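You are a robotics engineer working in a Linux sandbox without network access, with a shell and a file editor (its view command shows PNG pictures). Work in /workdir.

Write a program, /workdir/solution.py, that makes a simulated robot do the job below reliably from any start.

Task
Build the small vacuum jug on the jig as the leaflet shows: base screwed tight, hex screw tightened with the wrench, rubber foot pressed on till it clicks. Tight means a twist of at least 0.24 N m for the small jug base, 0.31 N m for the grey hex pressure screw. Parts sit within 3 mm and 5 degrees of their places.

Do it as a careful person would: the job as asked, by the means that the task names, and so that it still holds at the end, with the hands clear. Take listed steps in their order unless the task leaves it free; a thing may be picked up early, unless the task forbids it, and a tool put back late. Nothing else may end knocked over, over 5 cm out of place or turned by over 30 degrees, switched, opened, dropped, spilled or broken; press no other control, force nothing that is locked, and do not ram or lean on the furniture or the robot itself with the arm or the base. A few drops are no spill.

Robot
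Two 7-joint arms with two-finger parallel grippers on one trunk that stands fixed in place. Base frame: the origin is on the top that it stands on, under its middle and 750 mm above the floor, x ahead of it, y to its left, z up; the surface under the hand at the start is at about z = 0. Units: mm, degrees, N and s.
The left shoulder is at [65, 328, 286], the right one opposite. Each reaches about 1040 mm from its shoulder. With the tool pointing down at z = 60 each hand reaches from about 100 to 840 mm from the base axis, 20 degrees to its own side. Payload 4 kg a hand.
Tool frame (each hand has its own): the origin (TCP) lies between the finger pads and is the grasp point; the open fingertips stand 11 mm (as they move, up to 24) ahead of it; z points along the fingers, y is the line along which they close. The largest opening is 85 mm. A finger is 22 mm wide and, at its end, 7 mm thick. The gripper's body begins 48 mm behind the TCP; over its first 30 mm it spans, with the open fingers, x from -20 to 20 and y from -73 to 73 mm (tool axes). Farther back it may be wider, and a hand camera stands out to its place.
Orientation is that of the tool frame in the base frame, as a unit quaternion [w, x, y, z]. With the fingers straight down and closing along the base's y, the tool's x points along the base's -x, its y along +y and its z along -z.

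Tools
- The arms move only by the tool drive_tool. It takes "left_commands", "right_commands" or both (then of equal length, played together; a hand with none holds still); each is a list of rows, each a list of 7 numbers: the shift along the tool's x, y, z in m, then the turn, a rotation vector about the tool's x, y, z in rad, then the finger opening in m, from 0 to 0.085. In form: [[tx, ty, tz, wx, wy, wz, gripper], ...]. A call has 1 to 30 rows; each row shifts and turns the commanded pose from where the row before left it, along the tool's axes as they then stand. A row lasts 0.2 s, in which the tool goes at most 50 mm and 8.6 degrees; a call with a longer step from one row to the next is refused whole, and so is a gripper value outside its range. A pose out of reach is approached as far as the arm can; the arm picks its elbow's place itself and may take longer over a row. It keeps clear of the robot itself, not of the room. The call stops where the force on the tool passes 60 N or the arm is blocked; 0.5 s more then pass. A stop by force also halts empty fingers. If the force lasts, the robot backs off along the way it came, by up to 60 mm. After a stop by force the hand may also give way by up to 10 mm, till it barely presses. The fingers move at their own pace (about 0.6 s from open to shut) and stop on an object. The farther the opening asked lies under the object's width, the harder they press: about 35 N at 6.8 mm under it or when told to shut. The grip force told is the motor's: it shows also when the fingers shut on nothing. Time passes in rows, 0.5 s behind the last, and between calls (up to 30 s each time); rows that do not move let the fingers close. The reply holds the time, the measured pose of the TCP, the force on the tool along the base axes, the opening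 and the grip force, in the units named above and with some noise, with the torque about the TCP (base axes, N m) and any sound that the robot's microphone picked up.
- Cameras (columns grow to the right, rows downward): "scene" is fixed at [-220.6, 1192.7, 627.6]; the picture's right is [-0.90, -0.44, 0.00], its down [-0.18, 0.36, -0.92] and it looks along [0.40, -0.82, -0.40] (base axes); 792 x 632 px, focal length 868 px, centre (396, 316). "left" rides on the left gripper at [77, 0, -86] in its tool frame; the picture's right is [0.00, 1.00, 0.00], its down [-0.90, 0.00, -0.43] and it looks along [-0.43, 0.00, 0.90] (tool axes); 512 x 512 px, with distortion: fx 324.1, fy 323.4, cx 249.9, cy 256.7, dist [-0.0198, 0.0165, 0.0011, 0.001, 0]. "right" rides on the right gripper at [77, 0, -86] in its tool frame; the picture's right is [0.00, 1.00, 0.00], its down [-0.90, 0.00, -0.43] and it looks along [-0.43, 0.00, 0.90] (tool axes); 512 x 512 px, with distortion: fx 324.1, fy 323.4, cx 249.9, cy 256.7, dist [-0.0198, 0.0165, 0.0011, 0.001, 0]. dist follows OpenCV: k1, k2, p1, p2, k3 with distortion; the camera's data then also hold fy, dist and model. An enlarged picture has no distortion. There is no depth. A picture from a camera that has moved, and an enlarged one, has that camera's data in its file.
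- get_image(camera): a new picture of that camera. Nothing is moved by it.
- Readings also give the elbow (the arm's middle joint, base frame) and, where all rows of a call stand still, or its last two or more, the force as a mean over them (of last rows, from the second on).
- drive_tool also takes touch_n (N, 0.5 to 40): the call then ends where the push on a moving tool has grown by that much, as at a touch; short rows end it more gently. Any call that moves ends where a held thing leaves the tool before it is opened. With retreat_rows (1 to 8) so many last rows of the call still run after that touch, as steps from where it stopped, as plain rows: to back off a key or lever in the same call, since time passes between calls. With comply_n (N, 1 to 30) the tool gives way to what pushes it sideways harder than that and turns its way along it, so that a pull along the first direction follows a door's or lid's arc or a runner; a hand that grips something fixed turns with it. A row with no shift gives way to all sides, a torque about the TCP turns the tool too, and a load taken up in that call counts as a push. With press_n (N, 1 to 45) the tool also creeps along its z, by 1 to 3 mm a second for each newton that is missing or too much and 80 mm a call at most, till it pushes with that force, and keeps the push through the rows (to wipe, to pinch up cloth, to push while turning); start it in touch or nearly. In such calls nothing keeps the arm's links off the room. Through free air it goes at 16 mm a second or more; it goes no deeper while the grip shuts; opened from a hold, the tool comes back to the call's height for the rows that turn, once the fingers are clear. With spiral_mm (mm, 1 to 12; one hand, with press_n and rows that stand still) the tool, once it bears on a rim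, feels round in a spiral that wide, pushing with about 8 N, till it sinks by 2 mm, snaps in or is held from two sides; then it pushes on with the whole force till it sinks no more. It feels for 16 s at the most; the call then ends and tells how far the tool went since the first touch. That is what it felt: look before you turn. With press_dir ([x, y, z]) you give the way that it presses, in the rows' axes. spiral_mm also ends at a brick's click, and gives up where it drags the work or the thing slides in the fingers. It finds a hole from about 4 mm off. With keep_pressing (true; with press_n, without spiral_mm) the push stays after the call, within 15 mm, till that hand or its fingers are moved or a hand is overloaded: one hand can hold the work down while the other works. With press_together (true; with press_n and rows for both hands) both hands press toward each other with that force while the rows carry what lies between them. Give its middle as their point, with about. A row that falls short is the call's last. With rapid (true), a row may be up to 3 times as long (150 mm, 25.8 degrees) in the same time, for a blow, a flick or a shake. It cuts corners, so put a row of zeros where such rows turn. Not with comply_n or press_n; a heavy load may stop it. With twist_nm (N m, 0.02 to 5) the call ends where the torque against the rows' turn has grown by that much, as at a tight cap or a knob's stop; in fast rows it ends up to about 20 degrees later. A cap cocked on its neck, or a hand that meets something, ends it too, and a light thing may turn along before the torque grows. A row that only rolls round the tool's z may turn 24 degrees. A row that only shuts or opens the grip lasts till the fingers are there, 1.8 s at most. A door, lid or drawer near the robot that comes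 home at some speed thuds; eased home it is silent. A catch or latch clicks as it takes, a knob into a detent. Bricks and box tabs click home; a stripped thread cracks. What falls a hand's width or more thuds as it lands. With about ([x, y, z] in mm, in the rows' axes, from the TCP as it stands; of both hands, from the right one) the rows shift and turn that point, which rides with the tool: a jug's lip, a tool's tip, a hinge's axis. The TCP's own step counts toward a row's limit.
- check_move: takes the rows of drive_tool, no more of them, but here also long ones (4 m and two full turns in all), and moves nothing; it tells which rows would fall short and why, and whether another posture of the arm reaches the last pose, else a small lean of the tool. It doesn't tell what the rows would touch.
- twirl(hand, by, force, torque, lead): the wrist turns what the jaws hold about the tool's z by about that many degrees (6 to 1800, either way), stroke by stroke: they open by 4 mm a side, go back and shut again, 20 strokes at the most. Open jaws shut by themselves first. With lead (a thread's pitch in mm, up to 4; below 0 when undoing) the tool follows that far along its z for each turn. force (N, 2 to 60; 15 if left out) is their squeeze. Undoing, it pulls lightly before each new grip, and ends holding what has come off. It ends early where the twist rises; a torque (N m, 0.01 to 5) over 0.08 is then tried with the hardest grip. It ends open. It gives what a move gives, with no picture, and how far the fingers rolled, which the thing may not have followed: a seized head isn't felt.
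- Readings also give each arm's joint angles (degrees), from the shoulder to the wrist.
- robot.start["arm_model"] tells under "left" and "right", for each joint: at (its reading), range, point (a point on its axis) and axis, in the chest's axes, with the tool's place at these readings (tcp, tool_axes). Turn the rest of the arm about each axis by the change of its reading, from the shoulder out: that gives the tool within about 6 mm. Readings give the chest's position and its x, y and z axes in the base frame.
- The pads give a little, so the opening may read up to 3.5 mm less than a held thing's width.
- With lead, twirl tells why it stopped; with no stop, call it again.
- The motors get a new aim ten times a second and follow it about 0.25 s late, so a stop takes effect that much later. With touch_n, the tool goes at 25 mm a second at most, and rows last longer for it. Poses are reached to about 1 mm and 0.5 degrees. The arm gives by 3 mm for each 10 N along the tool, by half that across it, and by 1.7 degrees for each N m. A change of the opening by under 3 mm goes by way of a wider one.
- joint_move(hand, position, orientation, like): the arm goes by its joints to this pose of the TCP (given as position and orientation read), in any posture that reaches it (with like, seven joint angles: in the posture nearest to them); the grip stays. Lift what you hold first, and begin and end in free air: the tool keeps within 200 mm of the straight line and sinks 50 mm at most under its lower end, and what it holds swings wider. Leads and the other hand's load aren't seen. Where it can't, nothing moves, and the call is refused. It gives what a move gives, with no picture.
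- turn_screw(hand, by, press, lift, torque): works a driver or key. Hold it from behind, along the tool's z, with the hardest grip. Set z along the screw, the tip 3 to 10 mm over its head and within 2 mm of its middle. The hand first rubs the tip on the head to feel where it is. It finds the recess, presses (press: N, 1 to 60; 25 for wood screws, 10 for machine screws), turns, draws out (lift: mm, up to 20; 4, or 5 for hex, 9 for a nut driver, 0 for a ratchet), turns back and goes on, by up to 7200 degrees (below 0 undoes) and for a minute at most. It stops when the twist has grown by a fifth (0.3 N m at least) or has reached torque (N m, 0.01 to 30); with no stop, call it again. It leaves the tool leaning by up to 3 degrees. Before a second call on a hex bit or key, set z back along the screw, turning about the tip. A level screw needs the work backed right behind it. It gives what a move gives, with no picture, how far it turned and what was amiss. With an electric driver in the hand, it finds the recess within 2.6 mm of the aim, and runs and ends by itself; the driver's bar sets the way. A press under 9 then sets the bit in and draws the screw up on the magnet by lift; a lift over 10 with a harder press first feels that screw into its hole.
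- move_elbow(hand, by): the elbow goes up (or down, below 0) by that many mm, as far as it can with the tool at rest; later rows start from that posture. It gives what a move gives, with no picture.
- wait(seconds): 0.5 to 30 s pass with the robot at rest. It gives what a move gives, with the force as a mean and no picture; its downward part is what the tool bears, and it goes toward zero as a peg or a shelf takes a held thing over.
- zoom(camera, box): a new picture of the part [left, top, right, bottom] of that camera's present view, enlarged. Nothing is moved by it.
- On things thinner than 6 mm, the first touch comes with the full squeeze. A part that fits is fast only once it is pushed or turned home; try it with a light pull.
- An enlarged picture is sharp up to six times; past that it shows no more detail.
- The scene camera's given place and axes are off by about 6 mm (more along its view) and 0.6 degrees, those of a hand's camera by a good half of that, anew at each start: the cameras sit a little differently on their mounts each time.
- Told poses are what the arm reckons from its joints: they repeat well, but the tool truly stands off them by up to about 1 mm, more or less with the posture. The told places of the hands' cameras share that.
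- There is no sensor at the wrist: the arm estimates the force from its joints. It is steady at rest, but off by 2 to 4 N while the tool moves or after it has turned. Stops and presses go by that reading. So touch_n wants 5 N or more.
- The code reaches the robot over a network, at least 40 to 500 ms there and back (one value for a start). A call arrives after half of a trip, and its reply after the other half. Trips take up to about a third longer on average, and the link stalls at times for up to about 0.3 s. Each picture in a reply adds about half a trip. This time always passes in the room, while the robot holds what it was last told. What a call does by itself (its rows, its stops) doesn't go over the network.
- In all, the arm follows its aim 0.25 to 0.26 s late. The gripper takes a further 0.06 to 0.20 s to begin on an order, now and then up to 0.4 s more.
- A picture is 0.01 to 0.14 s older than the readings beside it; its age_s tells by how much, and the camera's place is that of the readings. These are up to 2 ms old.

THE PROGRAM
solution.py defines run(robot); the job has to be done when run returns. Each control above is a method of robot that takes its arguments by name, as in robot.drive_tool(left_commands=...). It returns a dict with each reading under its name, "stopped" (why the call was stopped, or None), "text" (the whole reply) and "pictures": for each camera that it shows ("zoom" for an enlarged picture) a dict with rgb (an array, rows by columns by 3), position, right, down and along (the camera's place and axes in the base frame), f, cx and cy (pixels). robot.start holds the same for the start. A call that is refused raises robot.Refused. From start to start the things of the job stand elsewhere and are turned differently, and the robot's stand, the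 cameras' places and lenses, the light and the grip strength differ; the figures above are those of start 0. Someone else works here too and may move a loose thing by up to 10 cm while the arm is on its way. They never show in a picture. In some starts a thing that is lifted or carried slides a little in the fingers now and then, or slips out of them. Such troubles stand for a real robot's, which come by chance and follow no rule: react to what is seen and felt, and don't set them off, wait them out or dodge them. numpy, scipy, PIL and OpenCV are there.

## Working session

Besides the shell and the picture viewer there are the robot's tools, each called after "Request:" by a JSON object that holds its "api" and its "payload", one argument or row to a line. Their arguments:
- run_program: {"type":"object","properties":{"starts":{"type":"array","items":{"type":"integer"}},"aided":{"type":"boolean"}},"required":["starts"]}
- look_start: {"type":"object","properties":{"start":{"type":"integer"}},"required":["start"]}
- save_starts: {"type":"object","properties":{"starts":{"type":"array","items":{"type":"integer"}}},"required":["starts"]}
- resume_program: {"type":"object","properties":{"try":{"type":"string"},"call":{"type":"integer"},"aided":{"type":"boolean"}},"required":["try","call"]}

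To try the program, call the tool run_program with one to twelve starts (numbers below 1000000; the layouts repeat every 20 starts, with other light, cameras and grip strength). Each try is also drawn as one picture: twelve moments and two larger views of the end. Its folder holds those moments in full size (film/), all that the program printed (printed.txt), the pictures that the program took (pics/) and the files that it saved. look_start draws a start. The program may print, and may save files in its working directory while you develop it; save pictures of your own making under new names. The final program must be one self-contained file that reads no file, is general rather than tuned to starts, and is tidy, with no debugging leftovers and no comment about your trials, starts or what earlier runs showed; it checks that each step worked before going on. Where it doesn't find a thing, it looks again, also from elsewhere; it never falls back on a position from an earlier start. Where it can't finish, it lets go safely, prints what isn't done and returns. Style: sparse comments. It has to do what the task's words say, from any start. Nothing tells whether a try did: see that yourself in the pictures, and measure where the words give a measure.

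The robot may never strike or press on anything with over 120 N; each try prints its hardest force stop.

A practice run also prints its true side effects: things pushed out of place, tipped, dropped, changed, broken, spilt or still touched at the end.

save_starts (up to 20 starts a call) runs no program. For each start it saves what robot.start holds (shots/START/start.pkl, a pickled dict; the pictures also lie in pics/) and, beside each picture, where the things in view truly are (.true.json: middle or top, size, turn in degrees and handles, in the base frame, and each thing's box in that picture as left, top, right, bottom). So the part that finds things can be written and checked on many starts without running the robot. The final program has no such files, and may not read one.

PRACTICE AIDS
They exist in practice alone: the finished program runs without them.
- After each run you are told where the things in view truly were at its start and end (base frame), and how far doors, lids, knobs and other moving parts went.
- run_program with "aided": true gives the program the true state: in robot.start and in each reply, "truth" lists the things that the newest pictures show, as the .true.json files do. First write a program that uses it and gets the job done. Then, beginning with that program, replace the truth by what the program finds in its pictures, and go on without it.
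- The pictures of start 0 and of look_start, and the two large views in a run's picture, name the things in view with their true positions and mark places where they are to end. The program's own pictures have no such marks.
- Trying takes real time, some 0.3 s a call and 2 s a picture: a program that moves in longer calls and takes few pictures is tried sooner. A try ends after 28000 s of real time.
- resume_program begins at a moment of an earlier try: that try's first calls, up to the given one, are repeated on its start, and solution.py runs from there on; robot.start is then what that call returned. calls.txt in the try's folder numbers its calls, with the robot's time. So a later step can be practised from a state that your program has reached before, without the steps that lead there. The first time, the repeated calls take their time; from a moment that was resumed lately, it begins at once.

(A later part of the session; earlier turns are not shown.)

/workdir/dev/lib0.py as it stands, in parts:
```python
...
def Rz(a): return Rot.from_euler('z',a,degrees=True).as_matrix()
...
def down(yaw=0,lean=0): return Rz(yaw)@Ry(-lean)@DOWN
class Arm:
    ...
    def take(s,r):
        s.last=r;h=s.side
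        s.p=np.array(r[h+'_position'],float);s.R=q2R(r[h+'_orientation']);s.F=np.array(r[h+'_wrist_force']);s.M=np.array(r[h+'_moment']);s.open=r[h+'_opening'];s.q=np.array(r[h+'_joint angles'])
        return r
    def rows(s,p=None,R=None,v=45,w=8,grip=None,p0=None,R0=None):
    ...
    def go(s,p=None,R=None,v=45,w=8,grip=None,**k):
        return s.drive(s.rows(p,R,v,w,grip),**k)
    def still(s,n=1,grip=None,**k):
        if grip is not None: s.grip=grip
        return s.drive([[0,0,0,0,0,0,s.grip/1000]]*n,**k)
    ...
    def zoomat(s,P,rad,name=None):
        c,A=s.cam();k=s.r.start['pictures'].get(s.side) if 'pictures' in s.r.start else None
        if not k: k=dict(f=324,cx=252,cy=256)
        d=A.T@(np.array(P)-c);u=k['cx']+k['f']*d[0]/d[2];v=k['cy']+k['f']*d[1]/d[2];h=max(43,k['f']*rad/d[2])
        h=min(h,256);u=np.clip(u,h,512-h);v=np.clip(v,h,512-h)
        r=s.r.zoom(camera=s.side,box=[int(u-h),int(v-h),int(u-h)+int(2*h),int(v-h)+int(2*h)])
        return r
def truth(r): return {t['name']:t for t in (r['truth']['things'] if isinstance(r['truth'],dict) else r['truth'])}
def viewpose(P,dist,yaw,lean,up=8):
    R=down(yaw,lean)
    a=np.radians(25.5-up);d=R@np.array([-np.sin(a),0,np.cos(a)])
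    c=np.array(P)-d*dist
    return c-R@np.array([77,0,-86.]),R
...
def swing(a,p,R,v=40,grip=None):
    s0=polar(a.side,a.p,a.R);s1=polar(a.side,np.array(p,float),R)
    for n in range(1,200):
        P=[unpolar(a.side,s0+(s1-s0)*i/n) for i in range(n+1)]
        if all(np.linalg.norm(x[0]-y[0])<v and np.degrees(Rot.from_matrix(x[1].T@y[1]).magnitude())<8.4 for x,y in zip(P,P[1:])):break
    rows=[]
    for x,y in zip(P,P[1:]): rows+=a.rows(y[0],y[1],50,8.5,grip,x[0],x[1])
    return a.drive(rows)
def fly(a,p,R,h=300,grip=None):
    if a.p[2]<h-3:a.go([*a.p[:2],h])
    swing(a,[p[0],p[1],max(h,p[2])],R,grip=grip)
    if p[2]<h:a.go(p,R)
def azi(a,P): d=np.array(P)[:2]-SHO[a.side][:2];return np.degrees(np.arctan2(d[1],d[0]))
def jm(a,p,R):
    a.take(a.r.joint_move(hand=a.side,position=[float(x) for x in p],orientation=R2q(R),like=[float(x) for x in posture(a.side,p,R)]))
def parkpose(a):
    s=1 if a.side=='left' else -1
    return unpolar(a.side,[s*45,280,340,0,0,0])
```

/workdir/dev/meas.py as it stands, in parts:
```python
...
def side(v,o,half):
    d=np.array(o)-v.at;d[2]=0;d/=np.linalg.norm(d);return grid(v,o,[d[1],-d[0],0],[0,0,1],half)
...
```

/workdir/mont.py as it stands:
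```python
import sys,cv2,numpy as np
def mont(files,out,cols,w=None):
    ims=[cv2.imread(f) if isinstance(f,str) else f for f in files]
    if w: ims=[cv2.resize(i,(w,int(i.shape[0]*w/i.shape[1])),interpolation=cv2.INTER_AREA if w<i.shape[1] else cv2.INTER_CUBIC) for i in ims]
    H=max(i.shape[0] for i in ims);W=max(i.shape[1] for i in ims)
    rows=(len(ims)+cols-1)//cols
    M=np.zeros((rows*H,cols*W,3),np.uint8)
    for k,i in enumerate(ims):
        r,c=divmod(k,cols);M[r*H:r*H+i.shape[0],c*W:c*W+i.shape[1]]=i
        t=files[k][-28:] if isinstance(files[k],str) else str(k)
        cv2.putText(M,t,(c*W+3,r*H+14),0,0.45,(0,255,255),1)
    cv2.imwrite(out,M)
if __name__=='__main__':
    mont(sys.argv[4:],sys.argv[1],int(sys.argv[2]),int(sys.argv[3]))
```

View /workdir/v/a.png

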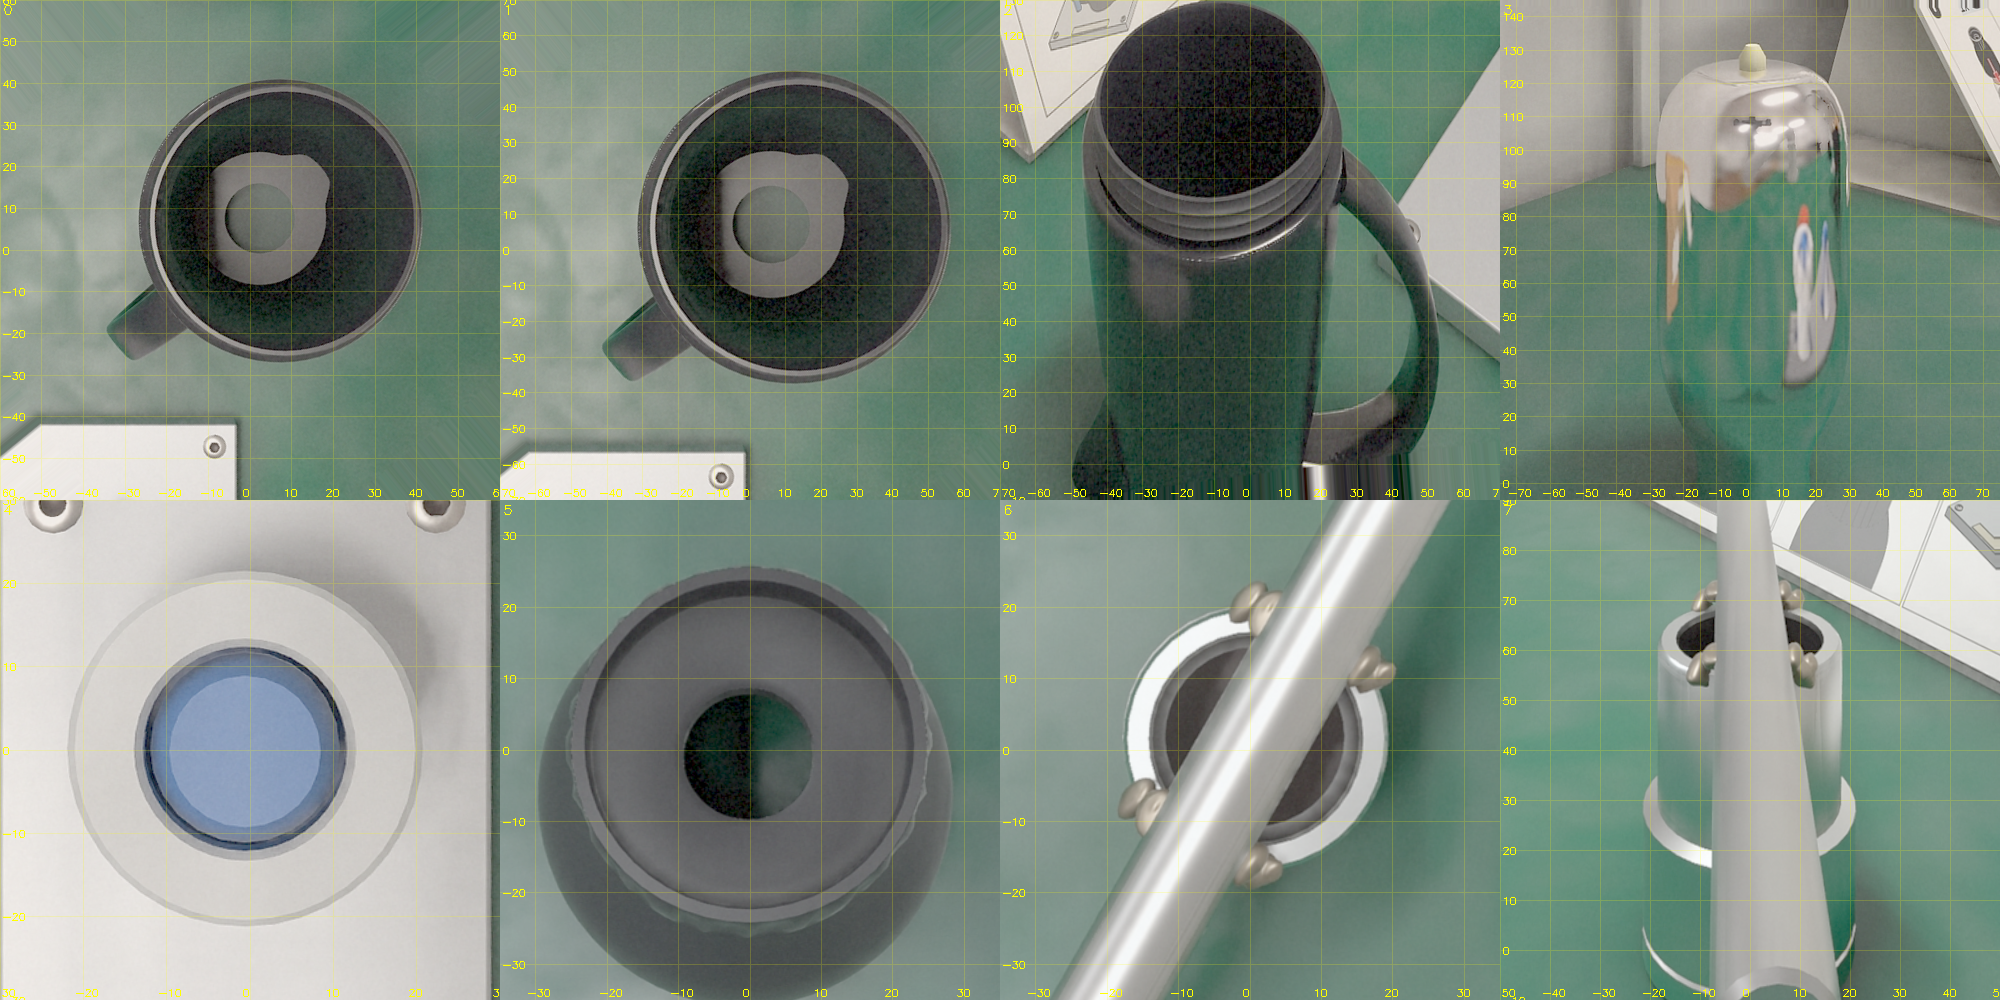

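```bash
cd /workdir; cat >> dev/lib0.py <<'E'
np.set_printoptions(suppress=True,precision=2,linewidth=200)
def say(s,t=''):
    known=('position','orientation','wrist_force','moment','opening','grip_force','joint angles','elbow','chest','time:','joints allow','mean force')
    extra=[l for l in s.last['text'].split('\n') if not any(k in l.split(':')[0]+':' for k in known)]
    print(t,s.side[0],'t',round(s.last.get('time')),'p',s.p,'yaw',round(np.degrees(np.arctan2(-s.R[1,0],-s.R[0,0])),1),'F',s.F,'M',s.M,'op',s.open,'gf',s.last[s.side+'_grip_force'],extra or '')
Arm.say=say
NAMES={'shell':'small jug shell','ring':'small seal ring','liner':'small glass liner','cushion':'red rubber cushion','base':'small jug base','screw':'grey hex pressure screw','foot':'grey rubber foot','wrench':'bench socket wrench'}
def tell(r,*names):
    T=truth(r)
    print('   TRUE',[(n,T[NAMES[n]]['centre'],T[NAMES[n]]['yaw'],T[NAMES[n]]['tilt'],T[NAMES[n]]['foot_top_z']) for n in names if NAMES[n] in T])
def tip(o): return float(np.interp(o,[0,27,43,58,72,85],[24,23.3,21.8,19.3,15.7,11]))
E
cat > dev/e3.py <<'E'
def run(robot):
    L=Arm(robot,'left');R=Arm(robot,'right');T=truth(robot.start)
    C=lambda n:np.array(T[NAMES[n]]['centre'],float)
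    J=np.array([324.4,-59.8,0.])
    for a in (L,R): jm(a,*parkpose(a))
    p,Rr=viewpose(J+[0,0,130],300,90,40,-15);swing(R,p,Rr);R.say('obs');print(p,R.q)
    def obs(z,rad,*n): tell(R.zoomat(J+[0,0,z],rad),*n)
    def own(): robot.zoom(camera='left',box=[106,130,406,430])
    def pick(a,c,z,yaw,w,sq=10):
        fly(a,[c[0],c[1],z+60],down(yaw),grip=85);a.go([c[0],c[1],z],down(yaw),v=20);a.still(1,max(0,w-sq));a.say('grip')
    c=C('shell')+Rz(41)@[11,0,0]
    pick(L,c,95,41,72)
    fly(L,J+[0,0,95+135],down(-90));L.say('over');obs(170,90,'shell');own()
    L.go(J+[0,0,95+50],down(-90),v=10,touch_n=8);L.say('mid');obs(100,90,'shell')
    L.go(J+[0,0,95+5],down(-90),v=4,touch_n=8);L.say('down');L.still(1,85);L.say('open');obs(70,90,'shell')
    pick(L,C('ring'),33+tip(43),180,43);L.go(L.p+[0,0,30],v=10)
    yaw=azi(L,J)+180
    fly(L,J+[0,0,135+tip(43)],down(yaw));obs(130,50,'ring');own()
    L.go(J+[0,0,118+tip(43)],down(yaw),v=4,touch_n=6);L.say('down');obs(130,50,'ring');L.still(1,55);L.say('open');obs(130,50,'ring')
    pick(L,C('liner'),98+tip(57),180,57)
    fly(L,J+[0,0,98+tip(57)+135],down(yaw));obs(190,90,'liner');own()
    L.go(J+[0,0,110+tip(57)],down(yaw),v=5,touch_n=6);L.say('down');obs(130,50,'liner');L.still(1,70);L.say('open');L.go(L.p+[0,0,60]);obs(130,50,'liner','ring')
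    pick(L,C('cushion'),2+tip(43),170,43)
    fly(L,J+[0,0,165+tip(43)],down(yaw));obs(160,50,'cushion');own()
    L.go(J+[0,0,130+tip(43)],down(yaw),v=2,touch_n=6);L.say('down');obs(150,50,'cushion');L.still(1,60);L.say('open');L.go(L.p+[0,0,60]);obs(150,50,'cushion','liner','ring','shell')
    fly(L,*parkpose(L))
E
cat dev/lib0.py dev/e3.py > solution.py
cat > last.sh <<'E'
#!/bin/bash
ls -d /workdir/runs/*/ | sort | tail -${1:-1}
E
chmod +x last.sh
```

```text
(no output)
```

Request:
{"api": "run_program", "payload": {
  "starts": [1],
  "aided": true
}}

```text
start 1: the program ran to its end; ended at 114 s after 64 calls; force stops 0; side effects: none; picture: runs/006_start1/film.png
truly, at the start (base frame, mm): small jug shell middle [379.0, 82.0, 53.0], turned 41.0 degrees; small seal ring middle [385.0, 286.0, 37.0], turned -90.0 degrees; small glass liner middle [498.0, 293.0, 66.0], turned 16.0 degrees; red rubber cushion middle [291.0, 266.0, 7.0], turned 124.0 degrees; small jug base middle [181.0, -60.0, 38.0], turned 53.0 degrees; grey hex pressure screw middle [299.0, -450.0, 11.0], turned 169.0 degrees; grey rubber foot middle [170.0, -334.0, 11.0], turned 17.0 degrees; leaflet middle [609.0, -134.0, 133.0], turned -87.0 degrees; bench socket wrench middle [401.0, -274.0, 36.0], turned -119.0 degrees
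truly, at the end (base frame, mm): small jug shell middle [422.0, 113.0, 53.0], turned 39.0 degrees; small seal ring middle [325.0, -60.0, 13.0], turned -155.0 degrees; small glass liner middle [326.0, -59.0, 82.0], turned -40.0 degrees; red rubber cushion middle [326.0, -60.0, 147.0], turned 78.0 degrees; small jug base middle [181.0, -60.0, 38.0], turned 53.0 degrees; grey hex pressure screw middle [299.0, -450.0, 11.0], turned 169.0 degrees; grey rubber foot middle [170.0, -334.0, 11.0], turned 17.0 degrees; bench socket wrench middle [401.0, -274.0, 36.0], turned -119.0 degrees; leaflet middle [609.0, -134.0, 133.0], turned -87.0 degrees; box of rubber feet middle [645.0, -520.0, 35.0], turned -94.0 degrees
0.2 
   TRUE [('shell', [422.0, 113.0, 53.0], 39.0, 0, [0.0, 106.0])]
grip l t 54 p [384.6 286.8  54.5] yaw 179.8 F [-2.1 -1.1  0.9] M [ 0.23 -0.19 -0.02] op 43.1 gf 28.9 
   TRUE [('ring', [324.0, -60.0, 140.0], -146.0, 2, [137.0, 144.0])]
down l t 63 p [325.3 -60.  139.8] yaw 124.3 F [-0.6  0.8  0. ] M [-0.12 -0.24 -0.02] op 43.1 gf 29.0 
   TRUE [('ring', [325.0, -60.0, 123.0], -145.0, 2, [119.0, 127.0])]
open l t 64 p [325.2 -60.  139.6] yaw 124.3 F [-0.3  1.4 -0.3] M [-0.18 -0.14 -0.1 ] op 54.8 gf 0.0 
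   TRUE [('ring', [325.0, -60.0, 13.0], -155.0, 0, [10.0, 16.0])]
grip l t 73 p [498.  292.2 117.4] yaw 179.7 F [-1.4  2.  -0.4] M [-0.15 -0.12 -0.02] op 56.8 gf 29.5 
   TRUE [('liner', [325.0, -60.0, 201.0], -40.0, 1, [135.0, 268.0])]
STOP left stopped in row 25 (left hand): the force on the tool changed by as much as was asked; the commanded pose now lies on the row's line, as far along as the tool got
down l t 85 p [324.8 -59.9 133.5] yaw 124.1 F [ 0.   2.2 -2.8] M [-0.32  0.15  0.  ] op 56.8 gf 29.9 ["stopped in row 25 (left hand): the force on the tool changed by as much as was asked; the commanded pose now lies on the row's line, as far along as the tool got"]
   TRUE [('liner', [325.0, -60.0, 82.0], -40.0, 1, [16.0, 149.0])]
open l t 86 p [325.1 -59.1 133.6] yaw 124.1 F [ 0.   2.5 -3.5] M [-0.31  0.04  0.03] op 70.0 gf 0.1 
   TRUE [('liner', [326.0, -59.0, 82.0], -40.0, 0, [16.0, 148.0]), ('ring', [325.0, -60.0, 13.0], -155.0, 0, [10.0, 16.0])]
grip l t 96 p [290.4 265.9  23.6] yaw 169.8 F [-0.7  2.1 -1.1] M [-0.26  0.19  0.09] op 42.9 gf 27.4 
   TRUE [('cushion', [325.0, -60.0, 170.0], 78.0, 0, [163.0, 178.0])]
STOP left stopped in row 15 (left hand): the force on the tool changed by as much as was asked; the commanded pose now lies on the row's line, as far along as the tool got
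down l t 106 p [325.7 -60.  162.4] yaw 123.9 F [0.5 0.6 3.6] M [-0.06  0.1   0.09] op 42.9 gf 28.0 ["stopped in row 15 (left hand): the force on the tool changed by as much as was asked; the commanded pose now lies on the row's line, as far along as the tool got"]
   TRUE [('cushion', [326.0, -61.0, 147.0], 78.0, 0, [139.0, 154.0])]
open l t 107 p [325.7 -60.1 162.3] yaw 123.9 F [0.4 0.1 2.7] M [-0.07  0.06  0.13] op 60.7 gf 0.1 
   TRUE [('cushion', [326.0, -60.0, 147.0], 78.0, 0, [139.0, 154.0]), ('liner', [326.0, -59.0, 82.0], -40.0, 0, [16.0, 148.0]), ('ring', [325.0, -60.0, 13.0], -155.0, 0, [10.0, 16.0]), ('shell', [422.0, 113.0, 53.0], 39.0, 0, [0.0, 106.0])]
```

```bash
cd $(/workdir/last.sh); head -14 printed.txt | cut -c1-250; tail -1 calls.txt; python3 ../../mont.py ../../v/a.png 6 300 pics/*zoom.png
```

```text
obs r t 19 p [ 325.  -241.5  163.1] yaw 89.4 F [3.5 0.2 1.9] M [0.05 0.34 0.58] op 85.1 gf 0.1 
[ 324.4  -241.42  163.13] [-31.7  20.8 -11.1 132.8 -43.7  52.1 -34.4]
grip l t 28 p [387.3  89.3  95.4] yaw 41.5 F [-2.3  0.5  0.4] M [ 0.05 -0.4   0.12] op 62.5 gf 0.1 
over l t 37 p [325.1 -59.8 230.1] yaw -90.3 F [-1.8  0.5  1.1] M [ 0.08 -0.12  0.15] op 62.5 gf 0.1 
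   TRUE [('shell', [422.0, 113.0, 53.0], 39.0, 0, [0.0, 106.0])]
mid l t 41 p [324.4 -60.1 145.2] yaw -89.8 F [-0.6  0.5 -2.3] M [-0.01 -0.15  0.02] op 62.5 gf 0.0 
   TRUE [('shell', [422.0, 113.0, 53.0], 39.0, 0, [0.0, 106.0])]
down l t 44 p [324.7 -59.9  99.3] yaw -89.8 F [ 0.  -0.5  2.4] M [ 0.05  0.   -0.09] op 62.5 gf 0.0 
open l t 45 p [324.8 -60.   99.3] yaw -89.8 F [ 0.2 -0.4  2.3] M [ 0.01  0.05 -0.14] op 85.1 gf 0.2 
   TRUE [('shell', [422.0, 113.0, 53.0], 39.0, 0, [0.0, 106.0])]
grip l t 54 p [384.6 286.8  54.5] yaw 179.8 F [-2.1 -1.1  0.9] M [ 0.23 -0.19 -0.02] op 43.1 gf 28.9 
   TRUE [('ring', [324.0, -60.0, 140.0], -146.0, 2, [137.0, 144.0])]
down l t 63 p [325.3 -60.  139.8] yaw 124.3 F [-0.6  0.8  0. ] M [-0.12 -0.24 -0.02] op 43.1 gf 29.0 
   TRUE [('ring', [325.0, -60.0, 123.0], -145.0, 2, [119.0, 127.0])]
64 114.0 s drive_tool
```

View /workdir/v/a.png

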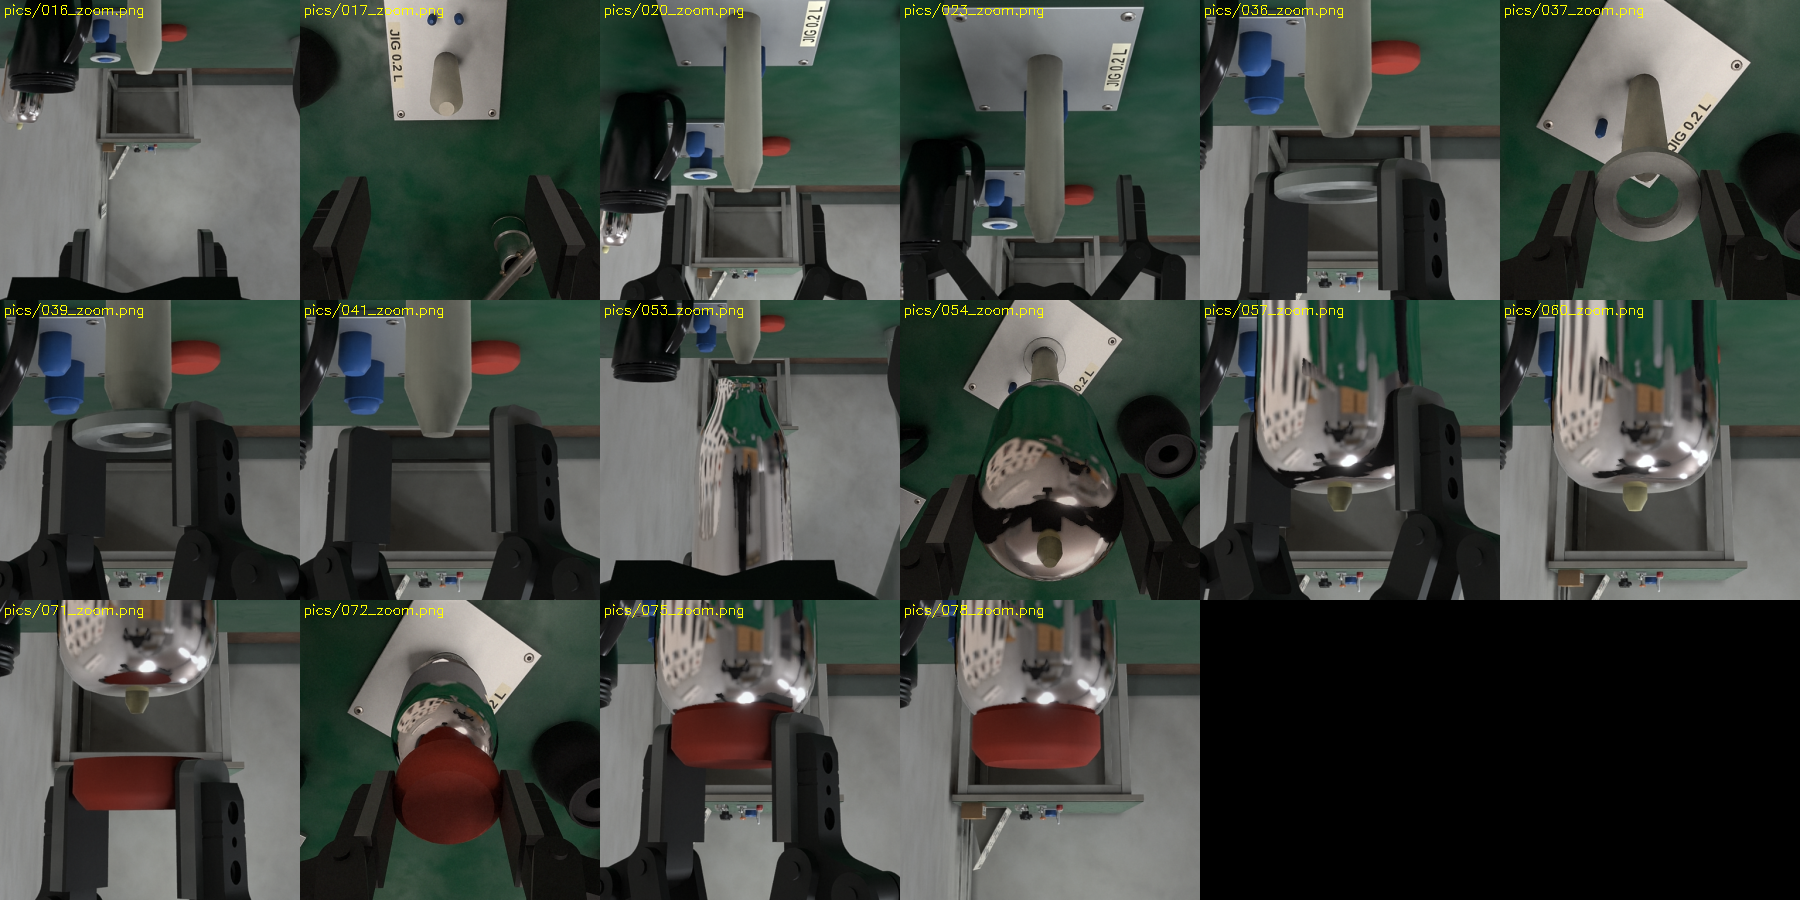

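```bash
cd /workdir; cat >> dev/lib0.py <<'E'
def tpick(a,n,z,yaw,w,sq=10,op=85):
    def where():
        t=truth(a.r.get_image(camera='scene'))[NAMES[n]];c=np.array(t['centre'],float)
        if n=='shell': c=c+Rz(t['yaw'])@[11,0,0]
        return c,(yaw(t['yaw']) if callable(yaw) else yaw)
    c,y=where()
    for i in range(3):
        fly(a,[c[0],c[1],z+70],down(y),grip=op,h=300 if i==0 else z+70);c2,y=where()
        if np.linalg.norm(c2-c)<2:break
        print('MOVED',n,c,c2);c=c2
    a.go([c[0],c[1],z],down(y),v=20);a.still(1,max(0,w-sq));a.say('grip '+n)
_d=Arm.drive
def drive(s,rows,**k):
    for i in range(0,len(rows),30):
        r=s.take(s.r.drive_tool(**{s.side+'_commands':rows[i:i+30]},**k))
        if r['stopped']: break
    return r
Arm.drive=drive
E
cat > dev/e3.py <<'E'
def run(robot):
    L=Arm(robot,'left');R=Arm(robot,'right')
    J=np.array([324.4,-59.8,0.])
    for a in (L,R): jm(a,*parkpose(a))
    p,Rr=viewpose(J+[0,0,130],300,90,40,-15);swing(R,p,Rr)
    def obs(z,rad,*n): tell(R.zoomat(J+[0,0,z],rad),*n)
    def own(): robot.zoom(camera='left',box=[106,130,406,430])
    tpick(L,'shell',95,lambda y:y,72)
    fly(L,J+[0,0,95+135],down(-90));L.say('over');obs(170,90,'shell');own()
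    L.go(J+[0,0,95+50],down(-90),v=10,touch_n=8);L.say('mid');obs(100,90,'shell')
    L.go(J+[0,0,95+5],down(-90),v=4,touch_n=8);L.say('down');L.still(1,85);L.say('open');obs(70,90,'shell')
    tpick(L,'ring',33+tip(43),180,43);L.go(L.p+[0,0,30],v=10)
    yaw=azi(L,J)+180
    fly(L,J+[0,0,135+tip(43)],down(yaw))
    L.go(J+[0,0,118+tip(43)],down(yaw),v=4,touch_n=6);L.say('down');obs(130,50,'ring');L.still(1,55);L.say('open');L.go(L.p+[0,0,60]);own()
    tpick(L,'liner',102+tip(57),180,57)
    fly(L,J+[0,0,98+tip(57)+135],down(yaw))
    L.go(J+[0,0,110+tip(57)],down(yaw),v=5,touch_n=6);L.say('down');obs(130,50,'liner');L.still(1,70);L.say('open');L.go(L.p+[0,0,60]);obs(130,50,'liner','ring')
    tpick(L,'cushion',2+tip(43),170,43)
    fly(L,J+[0,0,165+tip(43)],down(yaw))
    L.go(J+[0,0,130+tip(43)],down(yaw),v=2,touch_n=6);L.say('down');L.still(1,60);L.go(L.p+[0,0,60]);obs(150,50,'cushion','liner','ring','shell')
    fly(L,*parkpose(L))
    J=np.array([325.2,-59.3,0.])
    tpick(R,'base',55+tip(51),220,51);R.go([*R.p[:2],300])
    p,Rr=viewpose(J+[0,0,170],300,-80,50,-10);swing(L,p,Rr);L.say('obs')
    def obs(z,rad,*n): tell(L.zoomat(J+[0,0,z],rad),*n)
    yaw=azi(R,J)+180
    fly(R,J+[0,0,55+tip(51)+165],down(yaw));obs(190,70,'base');robot.zoom(camera='right',box=[106,130,406,430])
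    R.go(J+[0,0,55+tip(51)+95],down(yaw),v=3,touch_n=6);R.say('down');obs(150,70,'base')
E
cat dev/lib0.py dev/e3.py > solution.py
```

```text
(no output)
```

Request:
{"api": "run_program", "payload": {
  "starts": [1],
  "aided": true
}}

```text
start 1: the program ran to its end; ended at 132 s after 81 calls; force stops 0; side effects: sj base is still touched; picture: runs/007_start1/film.png
truly, at the start (base frame, mm): small jug shell middle [379.0, 82.0, 53.0], turned 41.0 degrees; small seal ring middle [385.0, 286.0, 37.0], turned -90.0 degrees; small glass liner middle [498.0, 293.0, 66.0], turned 16.0 degrees; red rubber cushion middle [291.0, 266.0, 7.0], turned 124.0 degrees; small jug base middle [181.0, -60.0, 38.0], turned 53.0 degrees; grey hex pressure screw middle [299.0, -450.0, 11.0], turned 169.0 degrees; grey rubber foot middle [170.0, -334.0, 11.0], turned 17.0 degrees; leaflet middle [609.0, -134.0, 133.0], turned -87.0 degrees; bench socket wrench middle [401.0, -274.0, 36.0], turned -119.0 degrees
truly, at the end (base frame, mm): small jug shell middle [325.0, -48.0, 63.0], turned -91.0 degrees; small seal ring middle [324.0, -59.0, 26.0], turned -142.0 degrees; small glass liner middle [325.0, -59.0, 95.0], turned -40.0 degrees; red rubber cushion middle [325.0, -60.0, 160.0], turned 79.0 degrees; small jug base middle [325.0, -60.0, 150.0], turned 59.0 degrees; grey hex pressure screw middle [299.0, -450.0, 11.0], turned 169.0 degrees; grey rubber foot middle [170.0, -334.0, 11.0], turned 17.0 degrees; bench socket wrench middle [401.0, -274.0, 36.0], turned -119.0 degrees; leaflet middle [609.0, -134.0, 133.0], turned -87.0 degrees

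   TRUE [('shell', [325.0, -49.0, 63.0], -91.0, 0, [10.0, 116.0])]
grip ring l t 54 p [385.5 286.4  55.4] yaw -179.7 F [-1.4  0.  -0.4] M [-0.04 -0.06  0.05] op 42.9 gf 29.9 
down l t 62 p [324.4 -59.6 139.1] yaw 124.1 F [ 0.4  0.8 -0.6] M [-0.17 -0.08 -0.04] op 42.9 gf 29.8 
   TRUE [('ring', [324.0, -59.0, 121.0], -146.0, 1, [118.0, 125.0])]
open l t 64 p [324.4 -59.7 139.2] yaw 124.1 F [ 0.3  1.2 -0.5] M [-0.2  -0.09 -0.13] op 54.8 gf 0.2 
grip liner l t 73 p [498.7 293.3 122. ] yaw 179.9 F [-1.3  1.5 -0.6] M [-0.15 -0.16 -0.05] op 56.3 gf 28.0 
down l t 83 p [324.5 -60.2 150.9] yaw 124.1 F [-0.8  1.5  0.4] M [-0.27 -0.25  0.02] op 56.3 gf 27.6 ["stopped in row 23 (left hand): the force on the tool changed by as much as was asked; the commanded pose now lies on the row's line, as far along as the tool got"]
   TRUE [('liner', [324.0, -60.0, 95.0], -40.0, 0, [29.0, 161.0])]
open l t 84 p [323.5 -60.1 151.2] yaw 124.1 F [-2.6  1.2 -1.3] M [-0.19 -0.29 -0.03] op 70.8 gf 0.0 
   TRUE [('liner', [324.0, -60.0, 95.0], -40.0, 0, [29.0, 161.0]), ('ring', [324.0, -60.0, 26.0], -142.0, 0, [23.0, 29.0])]
grip cushion l t 94 p [290.4 266.1  23.9] yaw 169.7 F [-2.6 -0.5 -0.1] M [-0.03 -0.34 -0.03] op 42.9 gf 26.2 
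down l t 102 p [324.3 -60.2 176. ] yaw 124.1 F [ 1.3  0.4 -3.5] M [-0.05  0.04 -0.03] op 42.9 gf 26.3 ["stopped in row 9 (left hand): the force on the tool changed by as much as was asked; the commanded pose now lies on the row's line, as far along as the tool got"]
   TRUE [('cushion', [324.0, -60.0, 160.0], 79.0, 0, [152.0, 167.0]), ('liner', [324.0, -60.0, 95.0], -40.0, 0, [29.0, 161.0]), ('ring', [324.0, -60.0, 26.0], -142.0, 0, [23.0, 29.0]), ('shell', [325.0, -49.0, 63.0], -91.0, 0, [10.0, 116.0])]
grip base r t 120 p [181.9 -59.7  75.8] yaw -140.1 F [3.8 1.8 1.8] M [-0.13  0.74  0.05] op 51.3 gf 27.9 
obs l t 125 p [302.4 138.6 203.2] yaw -84.8 F [ 1.2  0.  -1.6] M [-0.28  0.06 -0.23] op 60.7 gf 0.1 ['left hand out of reach, approached as far as the arm can: row 13 (row 13: joint 4 at its end (1 is at the shoulder); short by 20.0 mm and 4.0 degrees)']
   TRUE [('base', [324.0, -60.0, 202.0], 59.0, 0, [164.0, 240.0])]
down r t 132 p [324.9 -59.2 188. ] yaw -134.4 F [-0.5 -0.9  1.8] M [ 0.19 -0.01  0.02] op 51.3 gf 28.1 ["stopped in row 20 (right hand): the force on the tool changed by as much as was asked; the commanded pose now lies on the row's line, as far along as the tool got"]
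   TRUE [('base', [325.0, -60.0, 150.0], 59.0, 0, [112.0, 187.0])]
```

```bash
cd $(/workdir/last.sh); head -14 printed.txt | cut -c1-200; tail -1 calls.txt; python3 ../../mont.py ../../v/a.png 6 300 pics/*zoom.png
```

```text
grip shell l t 28 p [387.6  89.   95.5] yaw 41.5 F [-0.9  0.6  0.6] M [-0.04 -0.07  0.1 ] op 71.5 gf 25.5 
over l t 36 p [324.9 -59.6 230. ] yaw -89.8 F [-0.2  0.3  0.6] M [0.08 0.1  0.26] op 71.5 gf 24.9 
   TRUE [('shell', [325.0, -49.0, 188.0], -91.0, 0, [134.0, 241.0])]
mid l t 40 p [324.4 -59.9 144.9] yaw -89.8 F [-2.3  0.1 -2.7] M [ 0.14 -0.35 -0.09] op 71.5 gf 25.8 
   TRUE [('shell', [325.0, -48.0, 103.0], -91.0, 0, [49.0, 156.0])]
down l t 44 p [324.5 -60.  105.3] yaw -90.4 F [-0.5 -0.1  1.6] M [-0.16  0.   -0.02] op 71.5 gf 25.8 ["stopped in row 12 (left hand): the force on the tool changed by as much as was asked; the command
open l t 45 p [324.5 -60.  105.2] yaw -90.4 F [-0.5 -0.5  1.3] M [-0.16 -0.01 -0.01] op 85.1 gf 0.0 
   TRUE [('shell', [325.0, -49.0, 63.0], -91.0, 0, [10.0, 116.0])]
grip ring l t 54 p [385.5 286.4  55.4] yaw -179.7 F [-1.4  0.  -0.4] M [-0.04 -0.06  0.05] op 42.9 gf 29.9 
down l t 62 p [324.4 -59.6 139.1] yaw 124.1 F [ 0.4  0.8 -0.6] M [-0.17 -0.08 -0.04] op 42.9 gf 29.8 
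   TRUE [('ring', [324.0, -59.0, 121.0], -146.0, 1, [118.0, 125.0])]
open l t 64 p [324.4 -59.7 139.2] yaw 124.1 F [ 0.3  1.2 -0.5] M [-0.2  -0.09 -0.13] op 54.8 gf 0.2 
grip liner l t 73 p [498.7 293.3 122. ] yaw 179.9 F [-1.3  1.5 -0.6] M [-0.15 -0.16 -0.05] op 56.3 gf 28.0 
down l t 83 p [324.5 -60.2 150.9] yaw 124.1 F [-0.8  1.5  0.4] M [-0.27 -0.25  0.02] op 56.3 gf 27.6 ["stopped in row 23 (left hand): the force on the tool changed by as much as was asked; the command
81 131.8 s zoom
```

View /workdir/v/a.png

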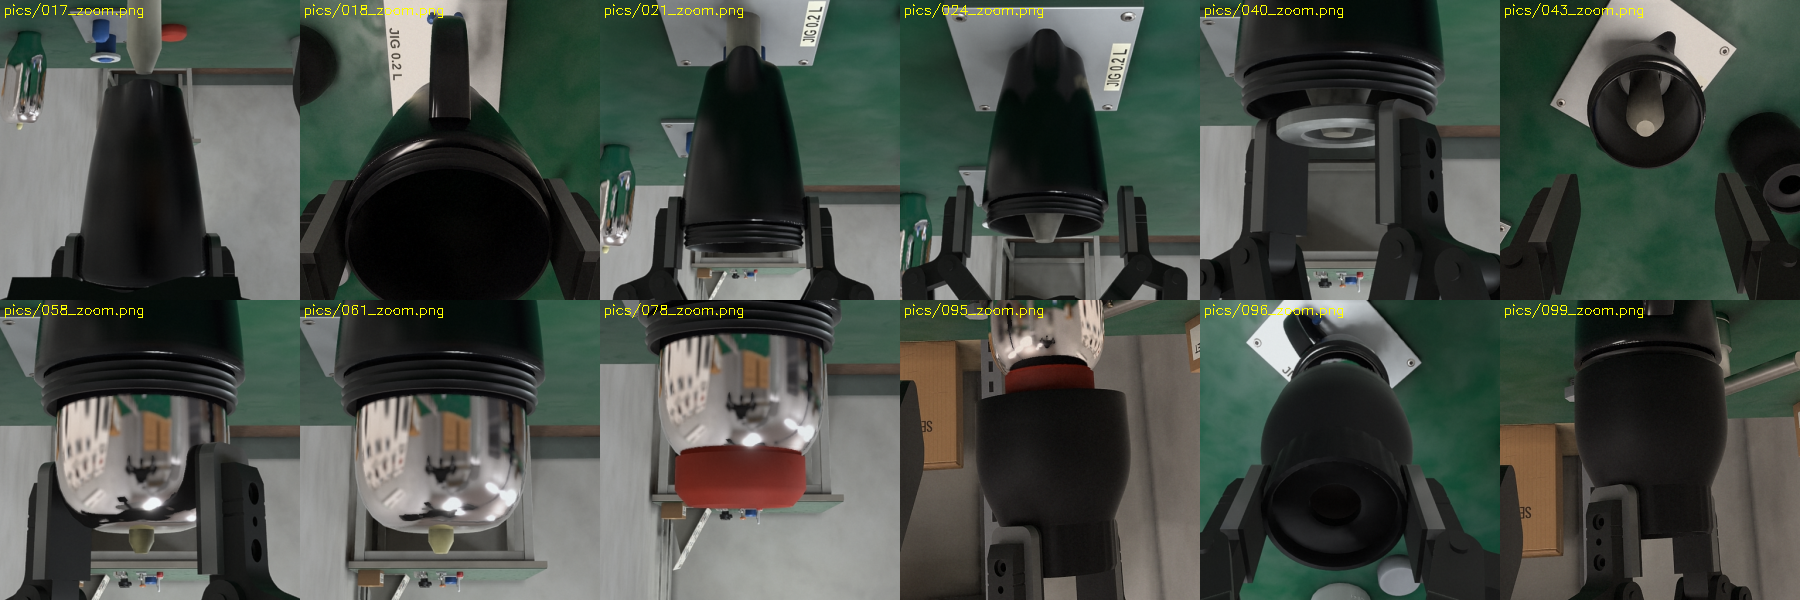

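```bash
cd /workdir; cat >> dev/lib0.py <<'E'
def say(s,t=''):
    known=('position','orientation','wrist_force','moment','opening','grip_force','joint angles','elbow','chest','time:','joints allow','mean force')
    extra=[l.split('; the commanded')[0][:260] for l in s.last['text'].split('\n') if not any(k in l.split(':')[0]+':' for k in known)]
    print(t,s.side[0],'t',round(s.last.get('time')),'p',s.p,'yaw',round(np.degrees(np.arctan2(-s.R[1,0],-s.R[0,0])),1),'F',s.F,'M',s.M,'op',s.open,'gf',s.last[s.side+'_grip_force'],extra or '')
Arm.say=say
def roll(a,deg,step,**k):
    n=int(np.ceil(abs(deg)/step));return a.drive([[0,0,0,0,0,float(np.radians(deg/n)),a.grip/1000]]*n,**k)
E
cat > dev/e4.py <<'E'
def run(robot):
    robot.start=robot.wait(seconds=0.5)
    L=Arm(robot,'left');R=Arm(robot,'right');R.grip=41
    J=np.array([325.2,-59.3,0.])
    roll(R,-120,12,press_n=5);R.say('back');tell(R.last,'base','shell')
    for k in range(5):
        for i in range(3):
            r=roll(R,80,8,press_n=5,twist_nm=0.3);R.say('fwd');tell(R.last,'base','shell')
            if r['stopped']:break
        if r['stopped']:break
        R.still(1,62);R.say('op');roll(R,-240,24);R.still(1,41);R.say('cl')
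    R.still(3);R.say();print(R.last['truth'].keys() if isinstance(R.last['truth'],dict) else '')
    R.still(1,62);R.say('op')
    L.zoomat(J+[0,0,130],70)
E
cat dev/lib0.py dev/e4.py > solution.py
```

```text
(no output)
```

Request:
{"api": "resume_program", "payload": {
  "try": "runs/007_start1",
  "call": 81,
  "aided": true
}}

```text
start 1: the program ran to its end; ended at 184 s after 24 calls; force stops 0; side effects: none; picture: runs/008_start1/film.png
truly, at the start (base frame, mm): small jug shell middle [379.0, 82.0, 53.0], turned 41.0 degrees; small seal ring middle [385.0, 286.0, 37.0], turned -90.0 degrees; small glass liner middle [498.0, 293.0, 66.0], turned 16.0 degrees; red rubber cushion middle [291.0, 266.0, 7.0], turned 124.0 degrees; small jug base middle [181.0, -60.0, 38.0], turned 53.0 degrees; grey hex pressure screw middle [299.0, -450.0, 11.0], turned 169.0 degrees; grey rubber foot middle [170.0, -334.0, 11.0], turned 17.0 degrees; leaflet middle [609.0, -134.0, 133.0], turned -87.0 degrees; bench socket wrench middle [401.0, -274.0, 36.0], turned -119.0 degrees
truly, at the end (base frame, mm): small jug shell middle [325.0, -48.0, 63.0], turned -89.0 degrees; small seal ring middle [326.0, -60.0, 26.0], turned -139.0 degrees; small glass liner middle [326.0, -60.0, 95.0], turned -38.0 degrees; red rubber cushion middle [326.0, -60.0, 160.0], turned 81.0 degrees; small jug base middle [325.0, -60.0, 144.0], turned 62.0 degrees; grey hex pressure screw middle [299.0, -450.0, 11.0], turned 169.0 degrees; grey rubber foot middle [170.0, -334.0, 11.0], turned 17.0 degrees; bench socket wrench middle [401.0, -274.0, 36.0], turned -119.0 degrees; leaflet middle [609.0, -134.0, 133.0], turned -87.0 degrees
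 63.0], -92.0, 0, [10.0, 116.0])]
op r t 146 p [324.1 -59.6 184.4] yaw 105.4 F [-0.5 -0.8  2.2] M [ 0.02 -0.03  0.06] op 62.5 gf 0.1 
cl r t 151 p [324.6 -58.8 183.9] yaw -14.4 F [-4.5 -2.3  1.2] M [ 0.23 -0.78 -0.07] op 51.9 gf 30.5 
fwd r t 154 p [324.5 -59.1 183.2] yaw -94.4 F [-1.7 -1.2  3.9] M [-0.08 -0.44  0.08] op 51.9 gf 30.4 
   TRUE [('base', [324.0, -59.0, 147.0], 106.0, 0, [109.0, 185.0]), ('shell', [325.0, -48.0, 63.0], -92.0, 0, [10.0, 117.0])]
fwd r t 156 p [324.4 -59.6 182.3] yaw -174.6 F [ 0.4 -1.   3.5] M [-0.04 -0.28 -0.01] op 51.9 gf 30.7 
   TRUE [('base', [324.0, -60.0, 146.0], 25.0, 0, [109.0, 184.0]), ('shell', [325.0, -48.0, 63.0], -92.0, 0, [10.0, 116.0])]
fwd r t 160 p [324.2 -58.6 181.6] yaw 105.4 F [-1.3 -1.7  3.8] M [-0.05 -0.17  0.26] op 51.9 gf 30.6 
   TRUE [('base', [324.0, -59.0, 146.0], -55.0, 0, [108.0, 183.0]), ('shell', [324.0, -48.0, 63.0], -92.0, 0, [10.0, 116.0])]
op r t 161 p [325.  -59.6 180.6] yaw 105.7 F [-1.2 -0.9  0.1] M [ 0.04 -0.34  0.06] op 62.5 gf 0.0 
cl r t 166 p [324.5 -58.9 181.7] yaw -14.6 F [-4.9 -1.9  2.6] M [-0.11 -0.66 -0.11] op 52.4 gf 32.1 
fwd r t 168 p [324.7 -58.4 181.2] yaw -94.5 F [-1.7 -1.1  3.4] M [ 0.07 -0.35  0.15] op 52.4 gf 32.1 
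   TRUE [('base', [324.0, -59.0, 145.0], -135.0, 1, [107.0, 183.0]), ('shell', [325.0, -48.0, 63.0], -92.0, 1, [10.0, 117.0])]
fwd r t 171 p [324.5 -59.3 180.5] yaw -174.3 F [ 0.1 -2.4  3.8] M [0.1  0.01 0.04] op 52.4 gf 31.3 
   TRUE [('base', [324.0, -60.0, 144.0], 146.0, 0, [107.0, 182.0]), ('shell', [325.0, -48.0, 63.0], -93.0, 0, [10.0, 116.0])]
fwd r t 174 p [324.5 -59.5 179.8] yaw 106.3 F [-1.3 -0.9  5.1] M [ 0.06 -0.08  0.29] op 51.9 gf 31.7 
   TRUE [('base', [324.0, -60.0, 144.0], 66.0, 0, [106.0, 181.0]), ('shell', [325.0, -48.0, 63.0], -93.0, 0, [10.0, 116.0])]
op r t 175 p [324.8 -58.6 178.5] yaw 105.8 F [-0.3 -0.3  1.3] M [ 0.03 -0.24 -0.07] op 62.0 gf 0.2 
cl r t 180 p [324.5 -58.8 179.2] yaw -13.9 F [-4.7 -2.   2.6] M [-0.01 -0.84 -0.02] op 51.9 gf 31.8 
fwd r t 182 p [324.8 -59.2 180.2] yaw -24.1 F [-3.5 -2.3  1.5] M [ 0.1  -1.03 -0.19] op 51.9 gf 31.8 ['stopped in row 3 (right hand): the torque grew by the amount asked']
   TRUE [('base', [325.0, -60.0, 144.0], 62.0, 0, [106.0, 182.0]), ('shell', [325.0, -48.0, 63.0], -89.0, 0, [10.0, 117.0])]
 r t 183 p [324.5 -58.9 180.3] yaw -24.0 F [-3.1 -2.8  1.2] M [ 0.23 -1.05 -0.21] op 51.9 gf 31.6 

op r t 184 p [324.  -58.8 179.3] yaw -24.0 F [-4.1 -1.2  0.2] M [ 0.05 -0.62 -0.13] op 62.0 gf 0.0
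```

```bash
cd $(/workdir/last.sh); pwd; head -14 printed.txt | cut -c1-200; tail -1 calls.txt
```

```text
/workdir/runs/008_start1
back r t 137 p [324.4 -59.4 186.8] yaw -14.5 F [-3.9 -2.3  6.4] M [-0.16 -0.68 -0.51] op 51.3 gf 29.2 
   TRUE [('base', [325.0, -60.0, 150.0], 66.0, 1, [112.0, 188.0]), ('shell', [325.0, -48.0, 63.0], -87.0, 1, [10.0, 117.0])]
fwd r t 139 p [324.4 -58.6 186.3] yaw -94.3 F [-0.8 -0.3  4.9] M [ 0.26 -0.47 -0.05] op 51.3 gf 28.0 
   TRUE [('base', [324.0, -59.0, 149.0], -14.0, 1, [111.0, 187.0]), ('shell', [325.0, -48.0, 63.0], -92.0, 1, [10.0, 117.0])]
fwd r t 142 p [325.1 -59.4 185.6] yaw -174.2 F [ 0.7 -0.5  4.5] M [-0.27 -0.05  0.06] op 51.3 gf 28.6 
   TRUE [('base', [325.0, -60.0, 148.0], -94.0, 0, [111.0, 186.0]), ('shell', [325.0, -48.0, 63.0], -93.0, 0, [10.0, 116.0])]
fwd r t 144 p [324.2 -59.6 184.5] yaw 105.5 F [-1.4 -3.3  6.2] M [-0.07  0.1   0.04] op 51.3 gf 28.6 
   TRUE [('base', [324.0, -60.0, 148.0], -174.0, 0, [110.0, 185.0]), ('shell', [324.0, -48.0, 63.0], -92.0, 0, [10.0, 116.0])]
op r t 146 p [324.1 -59.6 184.4] yaw 105.4 F [-0.5 -0.8  2.2] M [ 0.02 -0.03  0.06] op 62.5 gf 0.1 
cl r t 151 p [324.6 -58.8 183.9] yaw -14.4 F [-4.5 -2.3  1.2] M [ 0.23 -0.78 -0.07] op 51.9 gf 30.5 
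fwd r t 154 p [324.5 -59.1 183.2] yaw -94.4 F [-1.7 -1.2  3.9] M [-0.08 -0.44  0.08] op 51.9 gf 30.4 
   TRUE [('base', [324.0, -59.0, 147.0], 106.0, 0, [109.0, 185.0]), ('shell', [325.0, -48.0, 63.0], -92.0, 0, [10.0, 117.0])]
fwd r t 156 p [324.4 -59.6 182.3] yaw -174.6 F [ 0.4 -1.   3.5] M [-0.04 -0.28 -0.01] op 51.9 gf 30.7 
   TRUE [('base', [324.0, -60.0, 146.0], 25.0, 0, [109.0, 184.0]), ('shell', [325.0, -48.0, 63.0], -92.0, 0, [10.0, 116.0])]
105 183.9 s zoom
```

```bash
cd /workdir; cat > dev/e4.py <<'E'
def run(robot):
    robot.start=robot.wait(seconds=0.5)
    L=Arm(robot,'left');R=Arm(robot,'right');R.grip=62
    def mz(t):
        m=[R.take(robot.wait(seconds=0.5))['right_moment'][2] for i in range(4)];T=truth(R.last)
        print(t,'yaw',round(np.degrees(np.arctan2(-R.R[1,0],-R.R[0,0])),1),m,round(np.mean(m),2),T[NAMES['base']]['yaw'],T[NAMES['shell']]['yaw'],T[NAMES['base']]['yaw']-T[NAMES['shell']]['yaw'],R.last['right_grip_force'])
    roll(R,60,20);mz('open');print(R.last['text'].split('right_position')[1]);R.still(1,0);mz('shut')
    for i in range(9):
        roll(R,4,1);mz('')
    R.still(1,62);mz('open')
    for tq in (0.3,0.5,0.8,1.5):
        R.take(robot.twirl(hand='right',by=200,force=20,torque=tq,lead=3));R.say('twirl');mz('')
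E
cat dev/lib0.py dev/e4.py > solution.py
```

```text
(no output)
```

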